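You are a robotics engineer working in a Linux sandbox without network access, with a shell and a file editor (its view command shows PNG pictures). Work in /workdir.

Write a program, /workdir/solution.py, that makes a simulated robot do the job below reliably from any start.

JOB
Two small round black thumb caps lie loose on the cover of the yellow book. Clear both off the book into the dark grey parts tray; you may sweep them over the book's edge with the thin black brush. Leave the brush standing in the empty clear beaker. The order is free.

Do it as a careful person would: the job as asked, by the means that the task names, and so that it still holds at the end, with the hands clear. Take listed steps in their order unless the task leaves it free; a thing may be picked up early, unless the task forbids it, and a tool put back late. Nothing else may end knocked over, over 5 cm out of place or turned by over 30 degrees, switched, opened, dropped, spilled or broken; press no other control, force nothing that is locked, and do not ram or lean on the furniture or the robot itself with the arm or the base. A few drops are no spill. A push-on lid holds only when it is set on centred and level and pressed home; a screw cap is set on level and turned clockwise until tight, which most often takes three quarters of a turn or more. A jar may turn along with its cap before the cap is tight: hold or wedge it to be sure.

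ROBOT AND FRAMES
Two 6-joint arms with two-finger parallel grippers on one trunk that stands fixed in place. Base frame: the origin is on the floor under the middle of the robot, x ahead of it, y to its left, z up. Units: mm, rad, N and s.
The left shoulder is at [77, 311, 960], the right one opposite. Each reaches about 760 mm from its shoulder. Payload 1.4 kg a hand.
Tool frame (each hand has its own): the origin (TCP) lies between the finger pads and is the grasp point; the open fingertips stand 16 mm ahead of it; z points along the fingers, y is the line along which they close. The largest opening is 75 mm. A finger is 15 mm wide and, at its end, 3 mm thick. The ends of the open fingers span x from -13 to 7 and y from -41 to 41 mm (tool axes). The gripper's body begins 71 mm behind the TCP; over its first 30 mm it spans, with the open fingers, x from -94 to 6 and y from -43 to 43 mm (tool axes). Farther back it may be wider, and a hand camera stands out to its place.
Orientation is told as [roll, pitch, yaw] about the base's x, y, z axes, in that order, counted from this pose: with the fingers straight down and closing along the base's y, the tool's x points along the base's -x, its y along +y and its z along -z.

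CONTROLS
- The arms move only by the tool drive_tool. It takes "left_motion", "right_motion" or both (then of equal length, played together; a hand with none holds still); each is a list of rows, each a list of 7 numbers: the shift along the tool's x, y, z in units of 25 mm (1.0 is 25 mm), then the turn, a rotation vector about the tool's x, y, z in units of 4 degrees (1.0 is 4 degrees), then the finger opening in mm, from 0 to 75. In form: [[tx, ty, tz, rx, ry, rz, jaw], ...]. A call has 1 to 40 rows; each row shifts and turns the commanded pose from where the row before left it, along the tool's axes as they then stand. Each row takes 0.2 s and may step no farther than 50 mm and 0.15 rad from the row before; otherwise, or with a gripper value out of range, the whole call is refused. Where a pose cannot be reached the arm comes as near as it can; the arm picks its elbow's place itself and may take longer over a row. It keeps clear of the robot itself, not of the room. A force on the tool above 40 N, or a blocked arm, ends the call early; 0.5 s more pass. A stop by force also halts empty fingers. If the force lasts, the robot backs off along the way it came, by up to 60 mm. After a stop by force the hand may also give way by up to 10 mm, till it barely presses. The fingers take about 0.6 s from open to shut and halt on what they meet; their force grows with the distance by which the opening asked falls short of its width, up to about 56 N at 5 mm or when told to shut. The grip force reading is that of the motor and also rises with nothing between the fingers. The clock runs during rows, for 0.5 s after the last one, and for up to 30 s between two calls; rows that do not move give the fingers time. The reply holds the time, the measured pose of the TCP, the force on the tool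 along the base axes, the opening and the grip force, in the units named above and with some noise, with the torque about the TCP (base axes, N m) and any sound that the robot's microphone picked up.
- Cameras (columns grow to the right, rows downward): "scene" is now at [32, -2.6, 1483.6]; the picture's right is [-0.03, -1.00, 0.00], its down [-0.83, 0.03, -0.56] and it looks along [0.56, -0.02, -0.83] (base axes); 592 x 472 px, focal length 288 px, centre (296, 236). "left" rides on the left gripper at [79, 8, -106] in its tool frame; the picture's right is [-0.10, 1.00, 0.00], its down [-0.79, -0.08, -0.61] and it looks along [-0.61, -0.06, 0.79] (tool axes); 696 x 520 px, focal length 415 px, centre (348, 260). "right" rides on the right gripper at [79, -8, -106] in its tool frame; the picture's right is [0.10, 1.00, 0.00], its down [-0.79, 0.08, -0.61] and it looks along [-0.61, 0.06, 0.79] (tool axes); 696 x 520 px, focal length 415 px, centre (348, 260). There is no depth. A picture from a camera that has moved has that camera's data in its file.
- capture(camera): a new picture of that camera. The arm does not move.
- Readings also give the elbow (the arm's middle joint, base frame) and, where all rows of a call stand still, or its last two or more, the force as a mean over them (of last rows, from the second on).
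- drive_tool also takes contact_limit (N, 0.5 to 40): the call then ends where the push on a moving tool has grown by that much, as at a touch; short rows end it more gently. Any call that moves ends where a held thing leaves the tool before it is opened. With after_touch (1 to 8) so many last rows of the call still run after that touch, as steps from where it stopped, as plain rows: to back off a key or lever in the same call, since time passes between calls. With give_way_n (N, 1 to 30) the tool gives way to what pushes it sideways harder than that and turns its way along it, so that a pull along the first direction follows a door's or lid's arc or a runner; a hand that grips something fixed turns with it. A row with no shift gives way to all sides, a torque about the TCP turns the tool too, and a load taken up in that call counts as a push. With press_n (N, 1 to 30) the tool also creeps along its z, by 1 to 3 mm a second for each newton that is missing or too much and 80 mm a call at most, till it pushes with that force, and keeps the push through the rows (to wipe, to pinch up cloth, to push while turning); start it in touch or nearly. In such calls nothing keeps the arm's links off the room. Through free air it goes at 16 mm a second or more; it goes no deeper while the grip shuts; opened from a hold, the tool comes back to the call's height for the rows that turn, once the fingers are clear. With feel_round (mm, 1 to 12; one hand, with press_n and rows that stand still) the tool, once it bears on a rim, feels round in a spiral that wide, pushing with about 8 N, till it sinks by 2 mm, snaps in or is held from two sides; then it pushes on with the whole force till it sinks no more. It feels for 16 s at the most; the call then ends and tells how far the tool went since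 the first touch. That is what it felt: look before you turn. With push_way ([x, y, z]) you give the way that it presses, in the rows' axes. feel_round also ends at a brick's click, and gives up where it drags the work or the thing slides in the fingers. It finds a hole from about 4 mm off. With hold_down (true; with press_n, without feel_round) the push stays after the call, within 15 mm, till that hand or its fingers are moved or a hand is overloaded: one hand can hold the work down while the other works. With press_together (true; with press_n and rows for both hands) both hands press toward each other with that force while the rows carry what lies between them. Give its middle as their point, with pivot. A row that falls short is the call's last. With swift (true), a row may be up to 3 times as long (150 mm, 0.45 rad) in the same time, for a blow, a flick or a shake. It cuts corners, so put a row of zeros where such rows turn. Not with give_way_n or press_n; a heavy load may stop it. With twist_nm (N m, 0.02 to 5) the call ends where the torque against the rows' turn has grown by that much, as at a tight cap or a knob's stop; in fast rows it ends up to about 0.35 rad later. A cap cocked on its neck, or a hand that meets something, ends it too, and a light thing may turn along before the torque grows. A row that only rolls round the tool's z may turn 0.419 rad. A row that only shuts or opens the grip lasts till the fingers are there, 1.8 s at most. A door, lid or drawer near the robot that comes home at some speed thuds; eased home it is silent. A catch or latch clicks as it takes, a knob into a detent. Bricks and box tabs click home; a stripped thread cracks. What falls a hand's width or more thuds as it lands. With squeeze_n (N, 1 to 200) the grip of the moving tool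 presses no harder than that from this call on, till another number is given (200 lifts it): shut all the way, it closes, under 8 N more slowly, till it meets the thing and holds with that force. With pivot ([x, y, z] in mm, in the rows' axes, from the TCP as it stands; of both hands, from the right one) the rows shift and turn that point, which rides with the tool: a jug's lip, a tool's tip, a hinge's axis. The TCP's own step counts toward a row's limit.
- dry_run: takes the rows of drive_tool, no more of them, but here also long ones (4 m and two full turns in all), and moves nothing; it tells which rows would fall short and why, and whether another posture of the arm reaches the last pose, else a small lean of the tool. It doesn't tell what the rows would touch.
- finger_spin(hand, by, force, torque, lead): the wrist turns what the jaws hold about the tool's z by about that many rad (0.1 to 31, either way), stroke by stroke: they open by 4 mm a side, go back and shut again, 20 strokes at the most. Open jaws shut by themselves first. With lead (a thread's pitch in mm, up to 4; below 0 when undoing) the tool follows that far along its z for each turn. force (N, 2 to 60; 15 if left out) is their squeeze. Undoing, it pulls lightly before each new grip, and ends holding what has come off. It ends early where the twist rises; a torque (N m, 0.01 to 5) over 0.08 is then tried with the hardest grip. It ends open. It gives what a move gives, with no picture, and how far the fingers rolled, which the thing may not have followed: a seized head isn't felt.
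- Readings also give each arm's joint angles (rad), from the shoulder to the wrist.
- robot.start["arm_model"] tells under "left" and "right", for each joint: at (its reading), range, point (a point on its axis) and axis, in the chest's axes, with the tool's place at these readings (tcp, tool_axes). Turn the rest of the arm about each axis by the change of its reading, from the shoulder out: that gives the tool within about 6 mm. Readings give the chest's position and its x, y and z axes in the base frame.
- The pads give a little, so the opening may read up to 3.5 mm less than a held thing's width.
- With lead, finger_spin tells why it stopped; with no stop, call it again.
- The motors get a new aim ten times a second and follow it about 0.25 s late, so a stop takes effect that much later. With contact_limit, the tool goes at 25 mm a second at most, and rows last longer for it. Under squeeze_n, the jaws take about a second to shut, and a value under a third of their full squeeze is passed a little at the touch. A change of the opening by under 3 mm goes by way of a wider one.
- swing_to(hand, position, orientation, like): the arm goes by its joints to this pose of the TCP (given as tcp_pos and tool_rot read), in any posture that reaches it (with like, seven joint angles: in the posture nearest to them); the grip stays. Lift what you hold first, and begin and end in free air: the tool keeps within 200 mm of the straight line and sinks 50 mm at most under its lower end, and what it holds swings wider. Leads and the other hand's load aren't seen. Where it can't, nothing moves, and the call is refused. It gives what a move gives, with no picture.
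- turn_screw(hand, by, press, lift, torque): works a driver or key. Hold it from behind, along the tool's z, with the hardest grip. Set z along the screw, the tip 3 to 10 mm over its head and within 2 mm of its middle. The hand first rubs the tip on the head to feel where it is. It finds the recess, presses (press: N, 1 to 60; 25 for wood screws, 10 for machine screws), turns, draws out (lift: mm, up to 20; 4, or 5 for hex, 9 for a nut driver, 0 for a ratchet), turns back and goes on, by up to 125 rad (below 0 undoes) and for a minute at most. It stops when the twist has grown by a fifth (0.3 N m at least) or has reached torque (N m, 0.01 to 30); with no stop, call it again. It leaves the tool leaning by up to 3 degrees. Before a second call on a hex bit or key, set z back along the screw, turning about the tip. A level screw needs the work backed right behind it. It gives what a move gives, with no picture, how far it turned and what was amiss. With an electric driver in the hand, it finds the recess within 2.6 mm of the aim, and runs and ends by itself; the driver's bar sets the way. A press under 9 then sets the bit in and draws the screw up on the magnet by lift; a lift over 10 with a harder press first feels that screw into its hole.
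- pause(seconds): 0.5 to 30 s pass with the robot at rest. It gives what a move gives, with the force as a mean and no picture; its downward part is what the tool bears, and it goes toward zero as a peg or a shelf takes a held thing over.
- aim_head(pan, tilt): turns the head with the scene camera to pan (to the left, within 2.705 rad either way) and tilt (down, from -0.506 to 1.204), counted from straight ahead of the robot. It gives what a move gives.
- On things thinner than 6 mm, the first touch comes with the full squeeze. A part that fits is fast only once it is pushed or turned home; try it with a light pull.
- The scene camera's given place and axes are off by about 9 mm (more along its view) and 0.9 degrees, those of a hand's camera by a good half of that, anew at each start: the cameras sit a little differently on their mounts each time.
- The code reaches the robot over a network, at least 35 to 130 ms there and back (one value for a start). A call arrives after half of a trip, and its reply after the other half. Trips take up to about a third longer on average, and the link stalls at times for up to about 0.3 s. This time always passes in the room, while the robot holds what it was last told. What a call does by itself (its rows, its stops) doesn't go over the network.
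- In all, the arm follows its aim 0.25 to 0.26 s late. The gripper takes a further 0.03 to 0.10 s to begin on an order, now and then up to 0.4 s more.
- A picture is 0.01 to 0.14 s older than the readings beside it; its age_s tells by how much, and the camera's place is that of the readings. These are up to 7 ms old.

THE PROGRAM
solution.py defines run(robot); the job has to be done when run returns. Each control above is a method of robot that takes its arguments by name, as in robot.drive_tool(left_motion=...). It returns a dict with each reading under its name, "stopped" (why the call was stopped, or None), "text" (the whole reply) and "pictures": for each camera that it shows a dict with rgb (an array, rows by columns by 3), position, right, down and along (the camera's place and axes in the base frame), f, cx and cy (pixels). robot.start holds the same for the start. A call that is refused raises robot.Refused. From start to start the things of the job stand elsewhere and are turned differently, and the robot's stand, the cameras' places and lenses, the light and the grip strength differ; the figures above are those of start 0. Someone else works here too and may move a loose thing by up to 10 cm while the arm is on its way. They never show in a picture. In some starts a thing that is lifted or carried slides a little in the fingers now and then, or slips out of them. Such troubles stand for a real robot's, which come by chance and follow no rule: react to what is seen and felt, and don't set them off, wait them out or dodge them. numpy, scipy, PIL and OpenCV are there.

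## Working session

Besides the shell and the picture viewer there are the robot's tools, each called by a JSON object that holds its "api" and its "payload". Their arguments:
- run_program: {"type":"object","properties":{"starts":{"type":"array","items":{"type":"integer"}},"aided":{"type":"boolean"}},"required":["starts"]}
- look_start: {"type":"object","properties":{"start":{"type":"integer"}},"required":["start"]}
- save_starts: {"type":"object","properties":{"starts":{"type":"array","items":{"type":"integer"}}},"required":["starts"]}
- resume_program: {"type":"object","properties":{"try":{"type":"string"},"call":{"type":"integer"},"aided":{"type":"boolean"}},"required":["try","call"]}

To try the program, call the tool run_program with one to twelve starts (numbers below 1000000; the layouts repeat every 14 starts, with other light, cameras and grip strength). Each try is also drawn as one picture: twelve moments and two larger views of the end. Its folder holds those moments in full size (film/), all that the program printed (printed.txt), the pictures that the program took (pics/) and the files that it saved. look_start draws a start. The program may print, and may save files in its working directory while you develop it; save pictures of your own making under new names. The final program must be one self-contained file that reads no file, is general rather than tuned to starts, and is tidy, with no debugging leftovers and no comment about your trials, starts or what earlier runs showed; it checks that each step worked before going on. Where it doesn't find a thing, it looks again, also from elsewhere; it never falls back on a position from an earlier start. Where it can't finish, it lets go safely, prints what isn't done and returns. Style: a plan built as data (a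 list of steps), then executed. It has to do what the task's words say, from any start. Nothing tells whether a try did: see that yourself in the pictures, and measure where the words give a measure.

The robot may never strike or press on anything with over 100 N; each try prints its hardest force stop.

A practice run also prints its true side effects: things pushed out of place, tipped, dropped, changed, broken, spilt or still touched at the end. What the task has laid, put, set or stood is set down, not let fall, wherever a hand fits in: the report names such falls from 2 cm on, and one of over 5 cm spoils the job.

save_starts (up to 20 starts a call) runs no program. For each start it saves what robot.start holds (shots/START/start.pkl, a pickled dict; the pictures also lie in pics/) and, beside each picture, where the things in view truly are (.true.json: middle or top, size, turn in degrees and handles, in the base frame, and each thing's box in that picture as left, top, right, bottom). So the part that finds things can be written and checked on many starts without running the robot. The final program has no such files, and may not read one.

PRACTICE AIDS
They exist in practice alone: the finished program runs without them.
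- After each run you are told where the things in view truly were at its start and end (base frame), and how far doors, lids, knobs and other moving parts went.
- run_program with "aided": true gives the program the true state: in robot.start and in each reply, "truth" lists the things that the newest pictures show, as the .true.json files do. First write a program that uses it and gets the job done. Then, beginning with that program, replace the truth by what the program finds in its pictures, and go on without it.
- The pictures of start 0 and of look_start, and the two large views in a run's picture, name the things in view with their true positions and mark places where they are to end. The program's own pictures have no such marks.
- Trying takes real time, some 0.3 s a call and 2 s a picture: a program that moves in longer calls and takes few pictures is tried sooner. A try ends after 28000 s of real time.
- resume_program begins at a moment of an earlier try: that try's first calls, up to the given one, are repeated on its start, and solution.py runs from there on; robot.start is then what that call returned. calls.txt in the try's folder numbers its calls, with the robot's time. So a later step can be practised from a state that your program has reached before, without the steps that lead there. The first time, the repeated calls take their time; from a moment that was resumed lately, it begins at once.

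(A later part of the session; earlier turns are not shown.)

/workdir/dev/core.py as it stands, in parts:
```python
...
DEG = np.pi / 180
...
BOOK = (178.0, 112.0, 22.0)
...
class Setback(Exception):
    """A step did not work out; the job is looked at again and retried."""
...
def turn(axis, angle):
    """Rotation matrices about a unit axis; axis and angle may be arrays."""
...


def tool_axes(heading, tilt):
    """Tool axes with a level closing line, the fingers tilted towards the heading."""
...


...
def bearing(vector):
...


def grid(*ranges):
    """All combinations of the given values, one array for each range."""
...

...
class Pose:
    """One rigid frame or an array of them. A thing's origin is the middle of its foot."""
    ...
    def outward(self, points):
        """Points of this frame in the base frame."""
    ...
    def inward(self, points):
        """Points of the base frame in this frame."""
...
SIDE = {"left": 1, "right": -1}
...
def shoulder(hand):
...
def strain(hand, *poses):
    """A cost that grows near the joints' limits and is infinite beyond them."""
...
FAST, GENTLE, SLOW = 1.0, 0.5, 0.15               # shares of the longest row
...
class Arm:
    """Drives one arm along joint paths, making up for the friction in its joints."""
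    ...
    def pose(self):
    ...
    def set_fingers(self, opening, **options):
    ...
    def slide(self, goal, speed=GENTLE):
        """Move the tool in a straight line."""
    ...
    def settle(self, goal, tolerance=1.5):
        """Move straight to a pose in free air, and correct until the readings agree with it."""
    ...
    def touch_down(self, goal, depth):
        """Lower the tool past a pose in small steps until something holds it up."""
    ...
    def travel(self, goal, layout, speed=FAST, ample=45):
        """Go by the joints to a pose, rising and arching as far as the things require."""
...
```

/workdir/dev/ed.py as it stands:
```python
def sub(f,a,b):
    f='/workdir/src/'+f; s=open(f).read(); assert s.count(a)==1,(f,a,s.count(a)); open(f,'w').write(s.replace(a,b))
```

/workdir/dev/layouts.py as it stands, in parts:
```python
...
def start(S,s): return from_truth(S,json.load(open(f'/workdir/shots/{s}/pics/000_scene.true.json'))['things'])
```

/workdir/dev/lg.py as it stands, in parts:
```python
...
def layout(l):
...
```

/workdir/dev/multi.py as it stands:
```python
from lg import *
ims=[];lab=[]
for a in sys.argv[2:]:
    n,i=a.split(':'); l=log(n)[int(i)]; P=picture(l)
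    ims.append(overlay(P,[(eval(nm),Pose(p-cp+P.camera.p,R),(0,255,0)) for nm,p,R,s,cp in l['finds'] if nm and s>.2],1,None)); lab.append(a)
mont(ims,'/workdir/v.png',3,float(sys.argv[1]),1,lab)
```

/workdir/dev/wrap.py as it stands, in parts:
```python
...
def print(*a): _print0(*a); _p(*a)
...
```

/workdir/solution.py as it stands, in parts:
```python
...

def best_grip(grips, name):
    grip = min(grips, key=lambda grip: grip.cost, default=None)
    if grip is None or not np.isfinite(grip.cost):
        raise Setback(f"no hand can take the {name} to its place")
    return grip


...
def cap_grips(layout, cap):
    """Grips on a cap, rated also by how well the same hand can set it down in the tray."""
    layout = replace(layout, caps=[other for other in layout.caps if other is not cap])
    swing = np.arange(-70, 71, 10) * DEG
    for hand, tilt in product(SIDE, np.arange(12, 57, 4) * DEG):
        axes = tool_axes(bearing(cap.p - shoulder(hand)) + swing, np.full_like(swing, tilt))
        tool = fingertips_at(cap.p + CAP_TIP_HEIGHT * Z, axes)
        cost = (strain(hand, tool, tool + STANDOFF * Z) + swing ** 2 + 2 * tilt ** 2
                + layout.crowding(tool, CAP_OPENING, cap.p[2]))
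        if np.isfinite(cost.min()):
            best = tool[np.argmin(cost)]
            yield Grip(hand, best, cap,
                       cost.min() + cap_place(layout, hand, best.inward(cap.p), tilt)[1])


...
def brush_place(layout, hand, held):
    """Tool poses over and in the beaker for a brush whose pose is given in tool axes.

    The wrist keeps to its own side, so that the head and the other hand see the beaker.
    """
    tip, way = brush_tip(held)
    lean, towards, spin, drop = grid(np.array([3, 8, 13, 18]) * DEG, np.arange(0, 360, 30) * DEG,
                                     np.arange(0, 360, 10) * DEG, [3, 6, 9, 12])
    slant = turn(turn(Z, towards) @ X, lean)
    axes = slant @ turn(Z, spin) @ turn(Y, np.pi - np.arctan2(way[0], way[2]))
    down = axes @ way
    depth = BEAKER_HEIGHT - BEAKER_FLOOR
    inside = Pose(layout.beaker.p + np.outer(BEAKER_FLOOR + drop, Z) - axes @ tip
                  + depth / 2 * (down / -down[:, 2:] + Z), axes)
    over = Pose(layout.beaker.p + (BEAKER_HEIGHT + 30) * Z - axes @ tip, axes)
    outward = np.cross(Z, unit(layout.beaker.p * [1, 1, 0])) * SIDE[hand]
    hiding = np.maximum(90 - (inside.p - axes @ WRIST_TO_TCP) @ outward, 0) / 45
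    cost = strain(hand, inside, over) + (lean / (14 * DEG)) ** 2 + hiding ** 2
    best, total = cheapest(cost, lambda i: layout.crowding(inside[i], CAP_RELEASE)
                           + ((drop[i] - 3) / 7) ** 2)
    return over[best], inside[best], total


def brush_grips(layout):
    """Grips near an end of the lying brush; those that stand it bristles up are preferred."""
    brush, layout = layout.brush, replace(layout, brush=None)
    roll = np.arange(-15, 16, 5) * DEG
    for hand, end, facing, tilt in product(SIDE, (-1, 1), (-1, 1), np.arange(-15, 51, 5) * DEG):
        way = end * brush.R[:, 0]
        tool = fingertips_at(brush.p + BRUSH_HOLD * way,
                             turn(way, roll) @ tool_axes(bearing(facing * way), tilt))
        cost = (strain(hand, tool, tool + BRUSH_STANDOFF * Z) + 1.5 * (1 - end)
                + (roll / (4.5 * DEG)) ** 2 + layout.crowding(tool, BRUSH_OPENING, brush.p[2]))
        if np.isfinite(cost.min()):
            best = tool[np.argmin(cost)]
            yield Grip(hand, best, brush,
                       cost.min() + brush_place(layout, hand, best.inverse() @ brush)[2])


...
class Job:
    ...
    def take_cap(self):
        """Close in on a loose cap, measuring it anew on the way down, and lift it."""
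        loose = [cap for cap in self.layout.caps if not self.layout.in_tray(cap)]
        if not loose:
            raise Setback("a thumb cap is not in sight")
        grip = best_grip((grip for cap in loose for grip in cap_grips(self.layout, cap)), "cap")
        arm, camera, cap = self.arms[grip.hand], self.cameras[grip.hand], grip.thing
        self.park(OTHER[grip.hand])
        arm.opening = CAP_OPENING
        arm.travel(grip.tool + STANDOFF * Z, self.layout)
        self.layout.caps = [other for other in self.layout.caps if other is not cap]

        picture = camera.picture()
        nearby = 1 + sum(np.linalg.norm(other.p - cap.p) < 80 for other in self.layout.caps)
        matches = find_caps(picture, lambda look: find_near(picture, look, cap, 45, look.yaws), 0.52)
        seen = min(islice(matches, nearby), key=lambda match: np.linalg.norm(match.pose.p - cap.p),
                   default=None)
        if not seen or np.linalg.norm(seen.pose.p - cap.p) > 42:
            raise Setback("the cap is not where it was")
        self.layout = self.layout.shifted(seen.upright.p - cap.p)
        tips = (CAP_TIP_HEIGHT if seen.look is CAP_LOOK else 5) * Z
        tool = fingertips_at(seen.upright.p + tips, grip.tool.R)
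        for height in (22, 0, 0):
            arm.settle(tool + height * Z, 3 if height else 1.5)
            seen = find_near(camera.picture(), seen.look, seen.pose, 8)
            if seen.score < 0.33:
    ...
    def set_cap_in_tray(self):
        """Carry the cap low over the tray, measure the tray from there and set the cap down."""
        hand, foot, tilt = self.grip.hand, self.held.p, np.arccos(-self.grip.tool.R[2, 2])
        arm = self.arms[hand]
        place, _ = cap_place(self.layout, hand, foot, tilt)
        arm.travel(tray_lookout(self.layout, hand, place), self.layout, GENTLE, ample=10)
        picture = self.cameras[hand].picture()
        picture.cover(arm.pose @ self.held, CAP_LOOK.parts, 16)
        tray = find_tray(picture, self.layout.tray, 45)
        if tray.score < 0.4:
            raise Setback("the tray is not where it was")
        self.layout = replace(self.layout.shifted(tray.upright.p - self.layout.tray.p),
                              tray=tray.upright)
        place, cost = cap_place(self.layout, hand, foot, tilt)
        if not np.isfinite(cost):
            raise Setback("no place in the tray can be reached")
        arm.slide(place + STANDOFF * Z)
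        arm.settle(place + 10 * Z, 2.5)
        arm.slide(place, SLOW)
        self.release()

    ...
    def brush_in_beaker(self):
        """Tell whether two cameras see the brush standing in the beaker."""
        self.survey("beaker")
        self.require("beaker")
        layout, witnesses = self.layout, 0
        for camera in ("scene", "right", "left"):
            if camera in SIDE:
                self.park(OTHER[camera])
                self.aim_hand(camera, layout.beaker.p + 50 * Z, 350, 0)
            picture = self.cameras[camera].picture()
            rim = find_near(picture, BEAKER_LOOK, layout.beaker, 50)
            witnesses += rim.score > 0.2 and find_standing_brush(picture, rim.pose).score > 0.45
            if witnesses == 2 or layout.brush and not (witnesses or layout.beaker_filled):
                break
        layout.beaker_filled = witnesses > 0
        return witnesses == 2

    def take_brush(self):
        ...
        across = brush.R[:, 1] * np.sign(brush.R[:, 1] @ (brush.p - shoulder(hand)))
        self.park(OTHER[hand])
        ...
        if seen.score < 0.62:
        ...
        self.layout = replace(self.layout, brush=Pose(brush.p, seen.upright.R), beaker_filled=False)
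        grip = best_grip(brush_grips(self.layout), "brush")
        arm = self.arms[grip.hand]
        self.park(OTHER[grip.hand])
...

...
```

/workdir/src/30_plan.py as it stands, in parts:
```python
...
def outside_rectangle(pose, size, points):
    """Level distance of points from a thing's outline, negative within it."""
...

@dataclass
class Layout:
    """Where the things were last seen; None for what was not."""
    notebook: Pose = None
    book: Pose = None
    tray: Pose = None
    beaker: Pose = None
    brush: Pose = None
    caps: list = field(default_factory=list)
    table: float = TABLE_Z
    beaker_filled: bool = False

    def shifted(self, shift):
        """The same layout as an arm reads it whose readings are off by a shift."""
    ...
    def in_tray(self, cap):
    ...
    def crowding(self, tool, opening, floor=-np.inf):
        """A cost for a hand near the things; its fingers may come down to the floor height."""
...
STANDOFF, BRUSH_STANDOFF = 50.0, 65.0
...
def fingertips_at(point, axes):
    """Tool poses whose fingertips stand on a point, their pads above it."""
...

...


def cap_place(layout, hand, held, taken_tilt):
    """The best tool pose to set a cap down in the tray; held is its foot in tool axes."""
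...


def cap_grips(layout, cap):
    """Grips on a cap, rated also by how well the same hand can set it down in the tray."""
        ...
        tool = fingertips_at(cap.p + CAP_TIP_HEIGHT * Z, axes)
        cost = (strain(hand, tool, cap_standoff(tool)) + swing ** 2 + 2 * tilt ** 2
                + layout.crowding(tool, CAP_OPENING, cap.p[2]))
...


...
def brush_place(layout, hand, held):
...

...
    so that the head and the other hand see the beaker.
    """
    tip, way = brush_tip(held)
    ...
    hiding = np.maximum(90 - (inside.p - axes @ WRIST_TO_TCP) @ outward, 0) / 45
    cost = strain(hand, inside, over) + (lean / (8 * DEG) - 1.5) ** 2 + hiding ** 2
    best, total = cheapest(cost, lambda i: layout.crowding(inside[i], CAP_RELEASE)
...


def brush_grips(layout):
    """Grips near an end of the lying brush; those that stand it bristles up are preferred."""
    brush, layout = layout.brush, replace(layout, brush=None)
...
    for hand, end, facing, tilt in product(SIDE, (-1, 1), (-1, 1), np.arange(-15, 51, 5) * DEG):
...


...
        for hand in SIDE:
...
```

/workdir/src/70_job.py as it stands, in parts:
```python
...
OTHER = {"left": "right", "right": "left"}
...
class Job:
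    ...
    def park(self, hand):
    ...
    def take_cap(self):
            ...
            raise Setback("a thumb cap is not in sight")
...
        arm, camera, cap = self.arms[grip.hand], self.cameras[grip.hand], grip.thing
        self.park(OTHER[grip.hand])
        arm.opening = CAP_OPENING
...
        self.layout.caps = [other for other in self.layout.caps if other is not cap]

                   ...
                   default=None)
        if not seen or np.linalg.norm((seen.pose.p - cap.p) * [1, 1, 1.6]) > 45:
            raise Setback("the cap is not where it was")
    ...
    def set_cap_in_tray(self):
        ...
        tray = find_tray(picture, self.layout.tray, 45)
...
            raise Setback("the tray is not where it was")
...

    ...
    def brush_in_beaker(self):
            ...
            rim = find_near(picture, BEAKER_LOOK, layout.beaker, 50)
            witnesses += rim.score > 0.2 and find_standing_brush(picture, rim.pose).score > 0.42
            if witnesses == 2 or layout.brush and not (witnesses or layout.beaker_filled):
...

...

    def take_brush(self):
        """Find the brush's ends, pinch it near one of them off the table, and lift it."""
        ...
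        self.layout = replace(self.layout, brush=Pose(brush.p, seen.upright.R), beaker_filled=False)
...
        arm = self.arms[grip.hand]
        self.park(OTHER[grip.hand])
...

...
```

View /workdir/v.png

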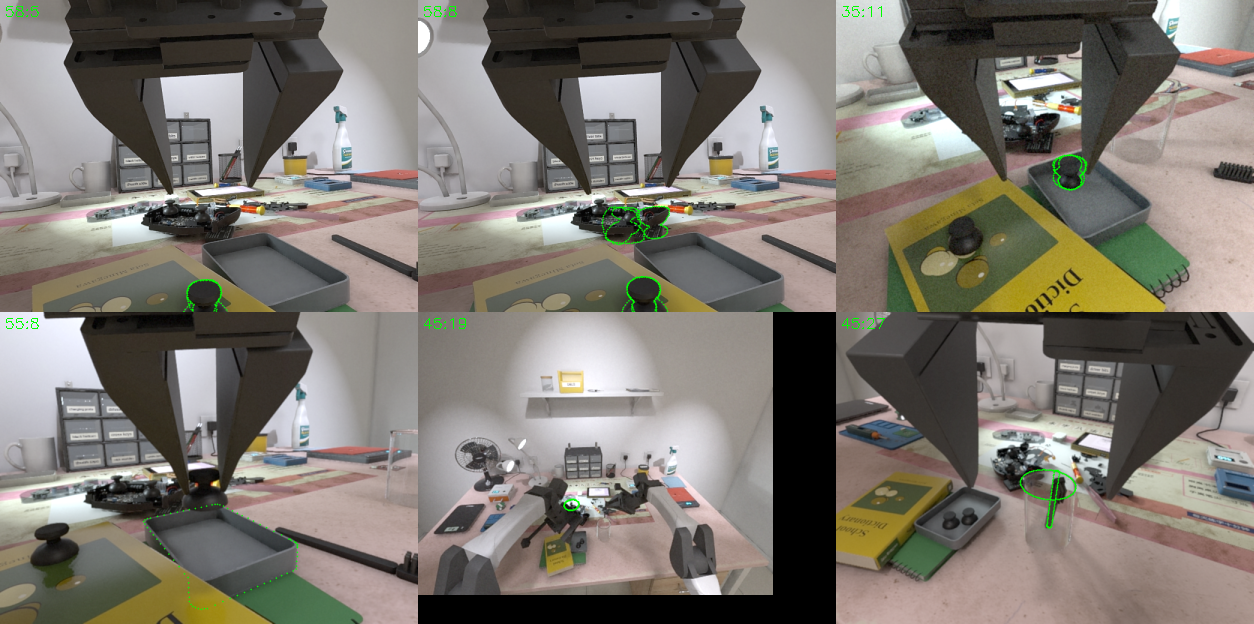

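```bash
cd /workdir && grep -n "nudge\|def standoff" src/*.py; ./py - <<'E'
from ed import sub
sub('30_plan.py','''def cap_place(layout''','''def cap_standoff(tool):
    """The pose before a grip on a cap: over it, and so far back that the camera has it in view."""
    return tool + 35 * Z - 25 * tool.R[..., 2]


def cap_place(layout''')
sub('30_plan.py','strain(hand, tool, tool + STANDOFF * Z) + swing ** 2 + 2 * tilt ** 2','strain(hand, tool, cap_standoff(tool)) + swing ** 2 + 2 * tilt ** 2')
sub('30_plan.py','''(lean / (14 * DEG)) ** 2 + hiding ** 2''','''(lean / (8 * DEG) - 1.5) ** 2 + hiding ** 2''')
sub('30_plan.py','''    The wrist keeps to its own side, so that the head and the other hand see the beaker.
''','''    The brush goes in leaning, nearly as it will rest. The wrist keeps to its own side,
    so that the head and the other hand see the beaker.
''')
sub('30_plan.py','roll = np.arange(-15, 16, 5) * DEG','roll = np.arange(-10, 11, 5) * DEG')
s=open('/workdir/src/30_plan.py').read()
s+='''def brush_nudges(layout):
    """Pushes with shut fingers that turn the brush, rated also by how well it can then be taken."""
    brush, others = layout.brush, replace(layout, brush=None)
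    swing, tilt = grid(np.arange(-70, 71, 10) * DEG, np.arange(10, 56, 5) * DEG)
    for end, side in product((-1, 1), repeat=2):
        spin = turn(Z, end * side * 34 * DEG)
        turned = brush @ Pose(37 * end * (spin @ X - X), spin)
        then = min([grip.cost for grip in brush_grips(replace(layout, brush=turned))]
                   + [turned.p[0] / 20])
        push = 85 * side * brush.R[:, 1]
        for hand in SIDE:
            tool = fingertips_at(brush.p + brush.R @ [42 * end, -30 * side, 0],
                                 tool_axes(bearing(brush.p - shoulder(hand)) + swing, tilt))
            cost = (strain(hand, tool, tool + push, tool + STANDOFF * Z) + swing ** 2 + 4 * tilt ** 2
                    + sum(others.crowding(tool + share * push, 0, brush.p[2]) for share in (0, 0.5, 1)))
            yield Nudge(hand, tool[np.argmin(cost)], push, cost.min() + then)


'''
open('/workdir/src/30_plan.py','w').write(s)
sub('30_plan.py','''def best_grip(grips, name):
    grip = min(grips, key=lambda grip: grip.cost, default=None)
    if grip is None or not np.isfinite(grip.cost):
        raise Setback(f"no hand can take the {name} to its place")
    return grip
''','''@dataclass
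class Nudge:
    """A way to push a thing along the table: the hand, its first pose and its shift."""
    hand: str
    tool: Pose
    push: np.ndarray
    cost: float


def easiest(ways):
    """The grip or nudge that costs least, or None if none is possible."""
    return min((way for way in ways if np.isfinite(way.cost)), key=lambda way: way.cost, default=None)
''')
sub('70_job.py','''        grip = best_grip((grip for cap in loose for grip in cap_grips(self.layout, cap)), "cap")
''','''        grip = easiest(grip for cap in loose for grip in cap_grips(self.layout, cap))
        if not grip:
            raise Setback("no hand can take a cap to the tray")
''')
sub('70_job.py','arm.travel(grip.tool + STANDOFF * Z, self.layout)','arm.travel(cap_standoff(grip.tool), self.layout)')
sub('70_job.py','np.linalg.norm(seen.pose.p - cap.p) > 42','np.linalg.norm((seen.pose.p - cap.p) * [1, 1, 1.6]) > 45')
sub('70_job.py','if tray.score < 0.4:','if tray.score < 0.34:')
sub('70_job.py','rim.pose).score > 0.45','rim.pose).score > 0.42')
sub('70_job.py','''        grip = best_grip(brush_grips(self.layout), "brush")
''','''        grip = easiest(brush_grips(self.layout))
        if not grip:
            self.nudge_brush()
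            raise Setback("the brush lay awkwardly and had to be turned first")
''')
sub('70_job.py','''    def take_brush(self):''','''    def nudge_brush(self):
        """Turn the brush on the table by pushing one end aside with shut fingers."""
        nudge = easiest(brush_nudges(self.layout))
        if not nudge:
            raise Setback("no hand reaches the brush")
        arm = self.arms[nudge.hand]
        self.park(OTHER[nudge.hand])
        arm.opening = 0
        arm.travel(nudge.tool + STANDOFF * Z, self.layout)
        arm.settle(nudge.tool + 20 * Z, 3)
        arm.touch_down(nudge.tool, 35)
        arm.slide(arm.pose + nudge.push - 2 * Z, SLOW)

    def take_brush(self):''')
E
./mk; cat > dev/t_capfeas.py <<'E'
from lg import *
import layouts
from multiprocessing import Pool
def one(k):
    r=np.random.default_rng(k); L=layouts.start(S,k%14); L.book=Pose(L.book.p,turn(Z,-10*DEG)); i=k//14%2
    while True:
        a=r.uniform(0,7); n=L.caps[i]+r.uniform(40,100)*np.array([np.cos(a),np.sin(a),0])
        if outside_rectangle(L.book,BOOK,n.p)<-6 and np.linalg.norm(n.p-L.caps[1-i].p)>26: break
    L.caps[i]=n; c0=[c.p[:2] for c in L.caps]; L=L.shifted(np.r_[r.normal(0,[12,7]),0]); costs=[]
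    for _ in range(2):
        g=easiest(g for c in L.caps if not L.in_tray(c) for g in cap_grips(L,c))
        if not g: return k,99,costs,c0
        L.caps=[c for c in L.caps if c is not g.thing]; costs.append(round(float(g.cost),1))
        foot=g.tool.inward(g.thing.p); pl,c=cap_place(L,g.hand,foot,np.arccos(-g.tool.R[2,2])); L.caps.append(Pose(pl.outward(foot[None])[0]*[1,1,0]+np.r_[r.normal(0,3,2),764.5]))
    return k,max(costs),costs,c0
if __name__=='__main__':
    R=Pool(2).map(one,range(14*10)); print(np.percentile([r[1] for r in R],[50,75,90,97]))
    for r in R:
        if r[1]>9: print(r[0]%14,*r[1:])
E
time ./py dev/t_capfeas.py
```

```text
[1.3 1.6 2.8 4.3]
real	2m59.748s
user	5m24.148s
sys	0m30.608s
```

```bash
cd /workdir && cat > dev/x_test.py <<'E'

_F = dict(nudge=1, cap=1, brush=1)
_bg0 = brush_grips
def brush_grips(layout):
    if _F['nudge']:
        _F['nudge'] = 0
        return iter(())
    return _bg0(layout)
_travel0 = Arm.travel
def _travel(self, goal, layout, *a, **k):
    names = [f.name for f in _tb.extract_stack()]
    rng = np.random.default_rng(int(abs(self.robot.start['left_tcp_pos'][0] * 1000 + self.robot.start['right_tcp_pos'][1] * 10)))
    if 'set_cap_in_tray' in names and _F['cap']:
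        _F['cap'] = 0
        _travel0(self, goal + np.r_[rng.uniform(-60, -20), rng.uniform(-30, 0), 10], layout, *a, **k)
        self.set_fingers(30); self.set_fingers(0)
    if names[-2] == 'line_up_brush' and _F['brush']:
        _F['brush'] = 0
        _travel0(self, goal + np.r_[-85, rng.uniform(-40, 0), 0], layout, *a, **k)
        self.set_fingers(30); self.set_fingers(0)
    return _travel0(self, goal, layout, *a, **k)
Arm.travel = _travel
E
./mkdev dev/x_test.py
```

```text
(no output)
```

{"api": "run_program", "payload": {"starts": [45,48,53,58], "aided": true}}

```text
start 45: the program ran to its end; ended at 695 s after 266 calls; force stops 0; side effects: none; picture: runs/017_start45/film.png
truly, at the start (base frame, mm): thumb cap middle [601.0, 156.0, 794.0], turned 17.0 degrees; grey parts tray top [630.0, 27.0, 764.0], turned 0.0 degrees; thumb cap middle [646.0, 124.0, 794.0], turned -85.0 degrees; antistatic brush middle [517.0, -214.0, 758.0], turned 140.0 degrees; beaker top [667.0, -104.0, 754.0], turned -87.0 degrees; paperback middle [584.0, 124.0, 774.0], turned 169.0 degrees; lab beaker middle [667.0, -102.0, 797.0], turned -87.0 degrees; notebook middle [600.0, 100.0, 756.0], turned 0.0 degrees; parts tray middle [630.0, 27.0, 771.0], turned 0.0 degrees
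truly, at the end (base frame, mm): thumb cap middle [649.0, 20.0, 773.0], turned -16.0 degrees; grey parts tray top [630.0, 27.0, 764.0], turned 0.0 degrees; thumb cap middle [612.0, 20.0, 773.0], turned -94.0 degrees; antistatic brush middle [655.0, -97.0, 818.0], turned -9.0 degrees; beaker top [677.0, -102.0, 754.0], turned -84.0 degrees
truly, parts that move: thumb stick turns from 0 (shut) to 20 (open) degrees: -0 at the start, -0 to -0 on the way, -0 at the end; thumb stick turns from 0 (shut) to 20 (open) degrees: -0 at the start, -0 to -0 on the way, -0 at the end; tweezer leg turns from 0 (shut) to 4 (open) degrees: -0 at the start, -0 to -0 on the way, -0 at the end; ribbon cable turns from 0 (shut) to 50 (open) degrees: 0.1 at the start, 0.1 to 0.1 on the way, 0.1 at the end; ribbon loop turns from 0 (shut) to 50 (open) degrees: -0 at the start, -0 to -0 on the way, -0 at the end; flex contact pad turns from 0 (shut) to 50 (open) degrees: 1.5 at the start, 1.5 to 1.5 on the way, 1.5 at the end; flex tail turns from 0 (shut) to 50 (open) degrees: -0 at the start, -0 to -0 on the way, -0 at the end; flex cable turns from 0 (shut) to 50 (open) degrees: -0 at the start, -0 to -0 on the way, -0 at the end
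Setback on the way to 'both thumb caps in the tray': the held thing slipped out
Setback on the way to 'brush standing in the beaker': the brush lay awkwardly and had to be turned first
Setback on the way to 'brush standing in the beaker': the held thing slipped out
Setback on the way to 'brush standing in the beaker': the brush lay awkwardly and had to be turned first
Setback on the way to 'brush standing in the beaker': the brush is not seen over the beaker
Setback on the way to 'brush standing in the beaker': the fingers missed
Done: cameras calibrated
Done: both thumb caps in the tray
Done: brush standing in the beaker
Done: hands clear

start 48: the program ran to its end; ended at 1160 s after 334 calls; force stops 0; side effects: board brush on the floor; picture: runs/017_start48/film.png
truly, at the start (base frame, mm): thumb cap middle [573.0, 162.0, 794.0], turned 26.0 degrees; grey parts tray top [630.0, 76.0, 764.0], turned 0.0 degrees; thumb cap middle [610.0, 208.0, 794.0], turned 90.0 degrees; antistatic brush middle [506.0, -134.0, 758.0], turned -105.0 degrees; beaker top [674.0, -256.0, 754.0], turned -78.0 degrees; lab beaker middle [674.0, -254.0, 797.0], turned -78.0 degrees; parts tray middle [630.0, 76.0, 771.0], turned 0.0 degrees
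truly, at the end (base frame, mm): thumb cap middle [562.0, 93.0, 772.0], turned 20.0 degrees; grey parts tray top [630.0, 76.0, 764.0], turned 0.0 degrees; thumb cap middle [652.0, 70.0, 773.0], turned 79.0 degrees; beaker top [674.0, -256.0, 754.0], turned -78.0 degrees
truly, parts that move: thumb stick turns from 0 (shut) to 20 (open) degrees: -0 at the start, -0 to -0 on the way, -0 at the end; ribbon cable turns from 0 (shut) to 50 (open) degrees: 0.1 at the start, 0.1 to 0.1 on the way, 0.1 at the end; thumb stick turns from 0 (shut) to 20 (open) degrees: -0 at the start, -0 to -0 on the way, -0 at the end; ribbon loop turns from 0 (shut) to 50 (open) degrees: -0 at the start, -0 to -0 on the way, -0 at the end; flex contact pad turns from 0 (shut) to 50 (open) degrees: 1.5 at the start, 1.5 to 1.5 on the way, 1.5 at the end; thumb stick turns from 0 (shut) to 20 (open) degrees: -0 at the start, -0 to -0 on the way, -0 at the end; tweezer leg turns from 0 (shut) to 4 (open) degrees: -0 at the start, -0 to -0 on the way, -0 at the end; flex tail turns from 0 (shut) to 50 (open) degrees: -0 at the start, -0 to -0 on the way, -0 at the end
Setback on the way to 'both thumb caps in the tray': the held thing slipped out
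Setback on the way to 'both thumb caps in the tray': a thumb cap is not in sight
Setback on the way to 'both thumb caps in the tray': a thumb cap is not in sight
Setback on the way to 'both thumb caps in the tray': a thumb cap is not in sight
Setback on the way to 'both thumb caps in the tray': a thumb cap is not in sight
Setback on the way to 'both thumb caps in the tray': a thumb cap is not in sight
Setback on the way to 'both thumb caps in the tray': a thumb cap is not in sight
Setback on the way to 'brush standing in the beaker': the brush lay awkwardly and had to be turned first
Setback on the way to 'brush standing in the beaker': the held thing slipped out
Setback on the way to 'brush standing in the beaker': no brush in sight
Setback on the way to 'brush standing in the beaker': no brush in sight
Setback on the way to 'brush standing in the beaker': no brush in sight
Setback on the way to 'brush standing in the beaker': no brush in sight
Setback on the way to 'both thumb caps in the tray': a thumb cap is not in sight
Setback on the way to 'both thumb caps in the tray': a thumb cap is not in sight
Setback on the way to 'both thumb caps in the tray': a thumb cap is not in sight
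Done: cameras calibrated
NOT done: both thumb caps in the tray
NOT done: brush standing in the beaker
Done: hands clear

start 53: the program ran to its end; ended at 907 s after 276 calls; force stops 0; side effects: none; picture: runs/017_start53/film.png
truly, at the start (base frame, mm): thumb cap middle [522.0, 62.0, 794.0], turned 68.0 degrees; grey parts tray top [630.0, -24.0, 764.0], turned 0.0 degrees; thumb cap middle [601.0, 98.0, 794.0], turned -125.0 degrees; antistatic brush middle [530.0, -262.0, 758.0], turned -83.0 degrees; beaker top [682.0, -248.0, 754.0], turned -179.0 degrees; parts tray middle [630.0, -24.0, 771.0], turned 0.0 degrees; lab beaker middle [684.0, -248.0, 797.0], turned -179.0 degrees; paperback middle [584.0, 74.0, 774.0], turned 170.0 degrees; notebook middle [600.0, 50.0, 756.0], turned 0.0 degrees
truly, at the end (base frame, mm): thumb cap middle [529.0, -80.0, 761.0], turned 131.0 degrees; grey parts tray top [630.0, -24.0, 764.0], turned 0.0 degrees; thumb cap middle [659.0, -26.0, 773.0], turned -115.0 degrees; antistatic brush middle [671.0, -255.0, 817.0], turned 157.0 degrees; beaker top [682.0, -248.0, 754.0], turned -179.0 degrees
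truly, parts that move: thumb stick turns from 0 (shut) to 20 (open) degrees: -0 at the start, -0 to -0 on the way, -0 at the end; thumb stick turns from 0 (shut) to 20 (open) degrees: -0 at the start, -0 to -0 on the way, -0 at the end; ribbon loop turns from 0 (shut) to 50 (open) degrees: -0 at the start, -0 to -0 on the way, -0 at the end; flex contact pad turns from 0 (shut) to 50 (open) degrees: 1.5 at the start, 1.5 to 1.5 on the way, 1.5 at the end; ribbon cable turns from 0 (shut) to 50 (open) degrees: 0.1 at the start, 0.1 to 0.1 on the way, 0.1 at the end; thumb stick turns from 0 (shut) to 20 (open) degrees: -0 at the start, -0 to -0 on the way, -0 at the end; tweezer leg turns from 0 (shut) to 4 (open) degrees: -0 at the start, -0 to -0 on the way, -0 at the end; flex tail turns from 0 (shut) to 50 (open) degrees: -0 at the start, -0 to -0 on the way, -0 at the end
Setback on the way to 'both thumb caps in the tray': the cap is not where it was
Setback on the way to 'both thumb caps in the tray': the held thing slipped out
Setback on the way to 'both thumb caps in the tray': a thumb cap is not in sight
Setback on the way to 'both thumb caps in the tray': a thumb cap is not in sight
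Setback on the way to 'both thumb caps in the tray': a thumb cap is not in sight
Setback on the way to 'both thumb caps in the tray': a thumb cap is not in sight
Setback on the way to 'both thumb caps in the tray': a thumb cap is not in sight
Setback on the way to 'brush standing in the beaker': the brush lay awkwardly and had to be turned first
Setback on the way to 'brush standing in the beaker': the held thing slipped out
Setback on the way to 'both thumb caps in the tray': a thumb cap is not in sight
Setback on the way to 'both thumb caps in the tray': a thumb cap is not in sight
Setback on the way to 'both thumb caps in the tray': a thumb cap is not in sight
Done: cameras calibrated
NOT done: both thumb caps in the tray
Done: brush standing in the beaker
Done: hands clear

start 58: the program ran to its end; ended at 618 s after 220 calls; force stops 0; side effects: board brush on the floor; picture: runs/017_start58/film.png
truly, at the start (base frame, mm): thumb cap middle [622.0, 102.0, 794.0], turned 179.0 degrees; grey parts tray top [680.0, 27.0, 764.0], turned 0.0 degrees; thumb cap middle [593.0, 148.0, 794.0], turned -34.0 degrees; antistatic brush middle [671.0, -112.0, 758.0], turned 174.0 degrees; beaker top [618.0, -259.0, 754.0], turned -179.0 degrees; lab beaker middle [620.0, -259.0, 797.0], turned -179.0 degrees; paperback middle [634.0, 124.0, 774.0], turned 170.0 degrees; notebook middle [650.0, 100.0, 756.0], turned 0.0 degrees; parts tray middle [680.0, 27.0, 771.0], turned 0.0 degrees
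truly, at the end (base frame, mm): thumb cap middle [654.0, 38.0, 773.0], turned -159.0 degrees; grey parts tray top [681.0, 26.0, 764.0], turned 0.0 degrees; thumb cap middle [678.0, 18.0, 773.0], turned -22.0 degrees; beaker top [618.0, -259.0, 754.0], turned -179.0 degrees; lab beaker middle [620.0, -259.0, 797.0], turned -179.0 degrees
truly, parts that move: thumb stick turns from 0 (shut) to 20 (open) degrees: -0 at the start, -0 to -0 on the way, -0 at the end; thumb stick turns from 0 (shut) to 20 (open) degrees: -0 at the start, -0 to -0 on the way, -0 at the end; tweezer leg turns from 0 (shut) to 4 (open) degrees: -0 at the start, -0 to -0 on the way, -0 at the end; ribbon cable turns from 0 (shut) to 50 (open) degrees: 0.1 at the start, 0.1 to 0.1 on the way, 0.1 at the end; ribbon loop turns from 0 (shut) to 50 (open) degrees: -0 at the start, -0 to -0 on the way, -0 at the end; flex contact pad turns from 0 (shut) to 50 (open) degrees: 1.5 at the start, 1.5 to 1.5 on the way, 1.5 at the end; flex tail turns from 0 (shut) to 50 (open) degrees: -0 at the start, -0 to -0 on the way, -0 at the end; flex cable turns from 0 (shut) to 50 (open) degrees: -0 at the start, -0 to -0 on the way, -0 at the end
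Setback on the way to 'both thumb caps in the tray': the held thing slipped out
Setback on the way to 'brush standing in the beaker': the brush lay awkwardly and had to be turned first
Setback on the way to 'brush standing in the beaker': the held thing slipped out
Setback on the way to 'brush standing in the beaker': no brush in sight
Setback on the way to 'brush standing in the beaker': no brush in sight
Setback on the way to 'brush standing in the beaker': no brush in sight
Setback on the way to 'brush standing in the beaker': no brush in sight
Done: cameras calibrated
Done: both thumb caps in the tray
NOT done: brush standing in the beaker
Done: hands clear
```

```bash
cd /workdir; ./py dev/tr.py 48 8 13 | cut -c1-200;  ./py dev/tr.py 53 11 16 | cut -c1-200; ./py dev/multi.py .55 48:9 48:10 48:11 53:12 53:13 53:14
```

```text
8 #27 survey s <> G.71(658,-256,722) b.86(497,-135,724) Bk.88 T.69(621,76,739) N.23
9 #29 caps_in_tr l <562,93,763 610,208,785> T.67(631,74,766) c.85(587,205,783) c1.58(512,103,788) c2.54(506,104,802)
10 #32 caps_in_tr r <562,93,763 610,208,785> T.61(636,81,758) c.81(591,214,778) c.59(511,74,794) c1.66(509,74,791) c2.76(499,66,808)
11 #34 caps_in_tr r <562,93,763 610,208,785> T.62(632,79,760) c.76(595,216,775) c.77(601,222,770) c.64(510,72,794) c.62(513,76,791) c1.64(507,72,792) c1.60(512,75,786) c2.78(496,64,809) c2.63(508,72,7
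12 #37 caps_in_tr l <562,93,763 610,208,785> T.65(633,72,763) c.80(591,206,784) c.83(595,206,780) c1.56(506,106,800) c1.54(513,102,790) c2.56(500,107,814) c2.55(789,-104,749)
13 #39 take_cap l <562,93,763 610,208,785> c.85(613,209,785)
11 #41 survey s <> G.67(686,-245,749) b.83(517,-254,765) Bk.93 T.81(626,-18,769) N.31
12 #43 caps_in_tr l <529,-80,741^104 601,98,785> T.68(633,-16,753) c.91(599,105,789) c2.51(657,-32,777)
13 #46 caps_in_tr r <529,-80,741^104 601,98,785> T.74(625,-35,757) c.87(603,104,782)
14 #48 caps_in_tr r <529,-80,741^104 601,98,785> T.76(626,-40,754) c.85(602,104,783) c.85(602,104,782) c2.52(634,22,775) c2.57(769,-75,780)
15 #51 caps_in_tr l <529,-80,741^104 601,98,785> T.66(642,-16,739) c.89(600,111,805) c.51(763,-160,779) c1.56(752,-36,787) c2.73(531,-77,742) c2.55(763,-159,778)
16 #54 take_cap r <529,-80,741^104 601,98,785> c.67(599,94,781) c1.60(655,125,749)
```

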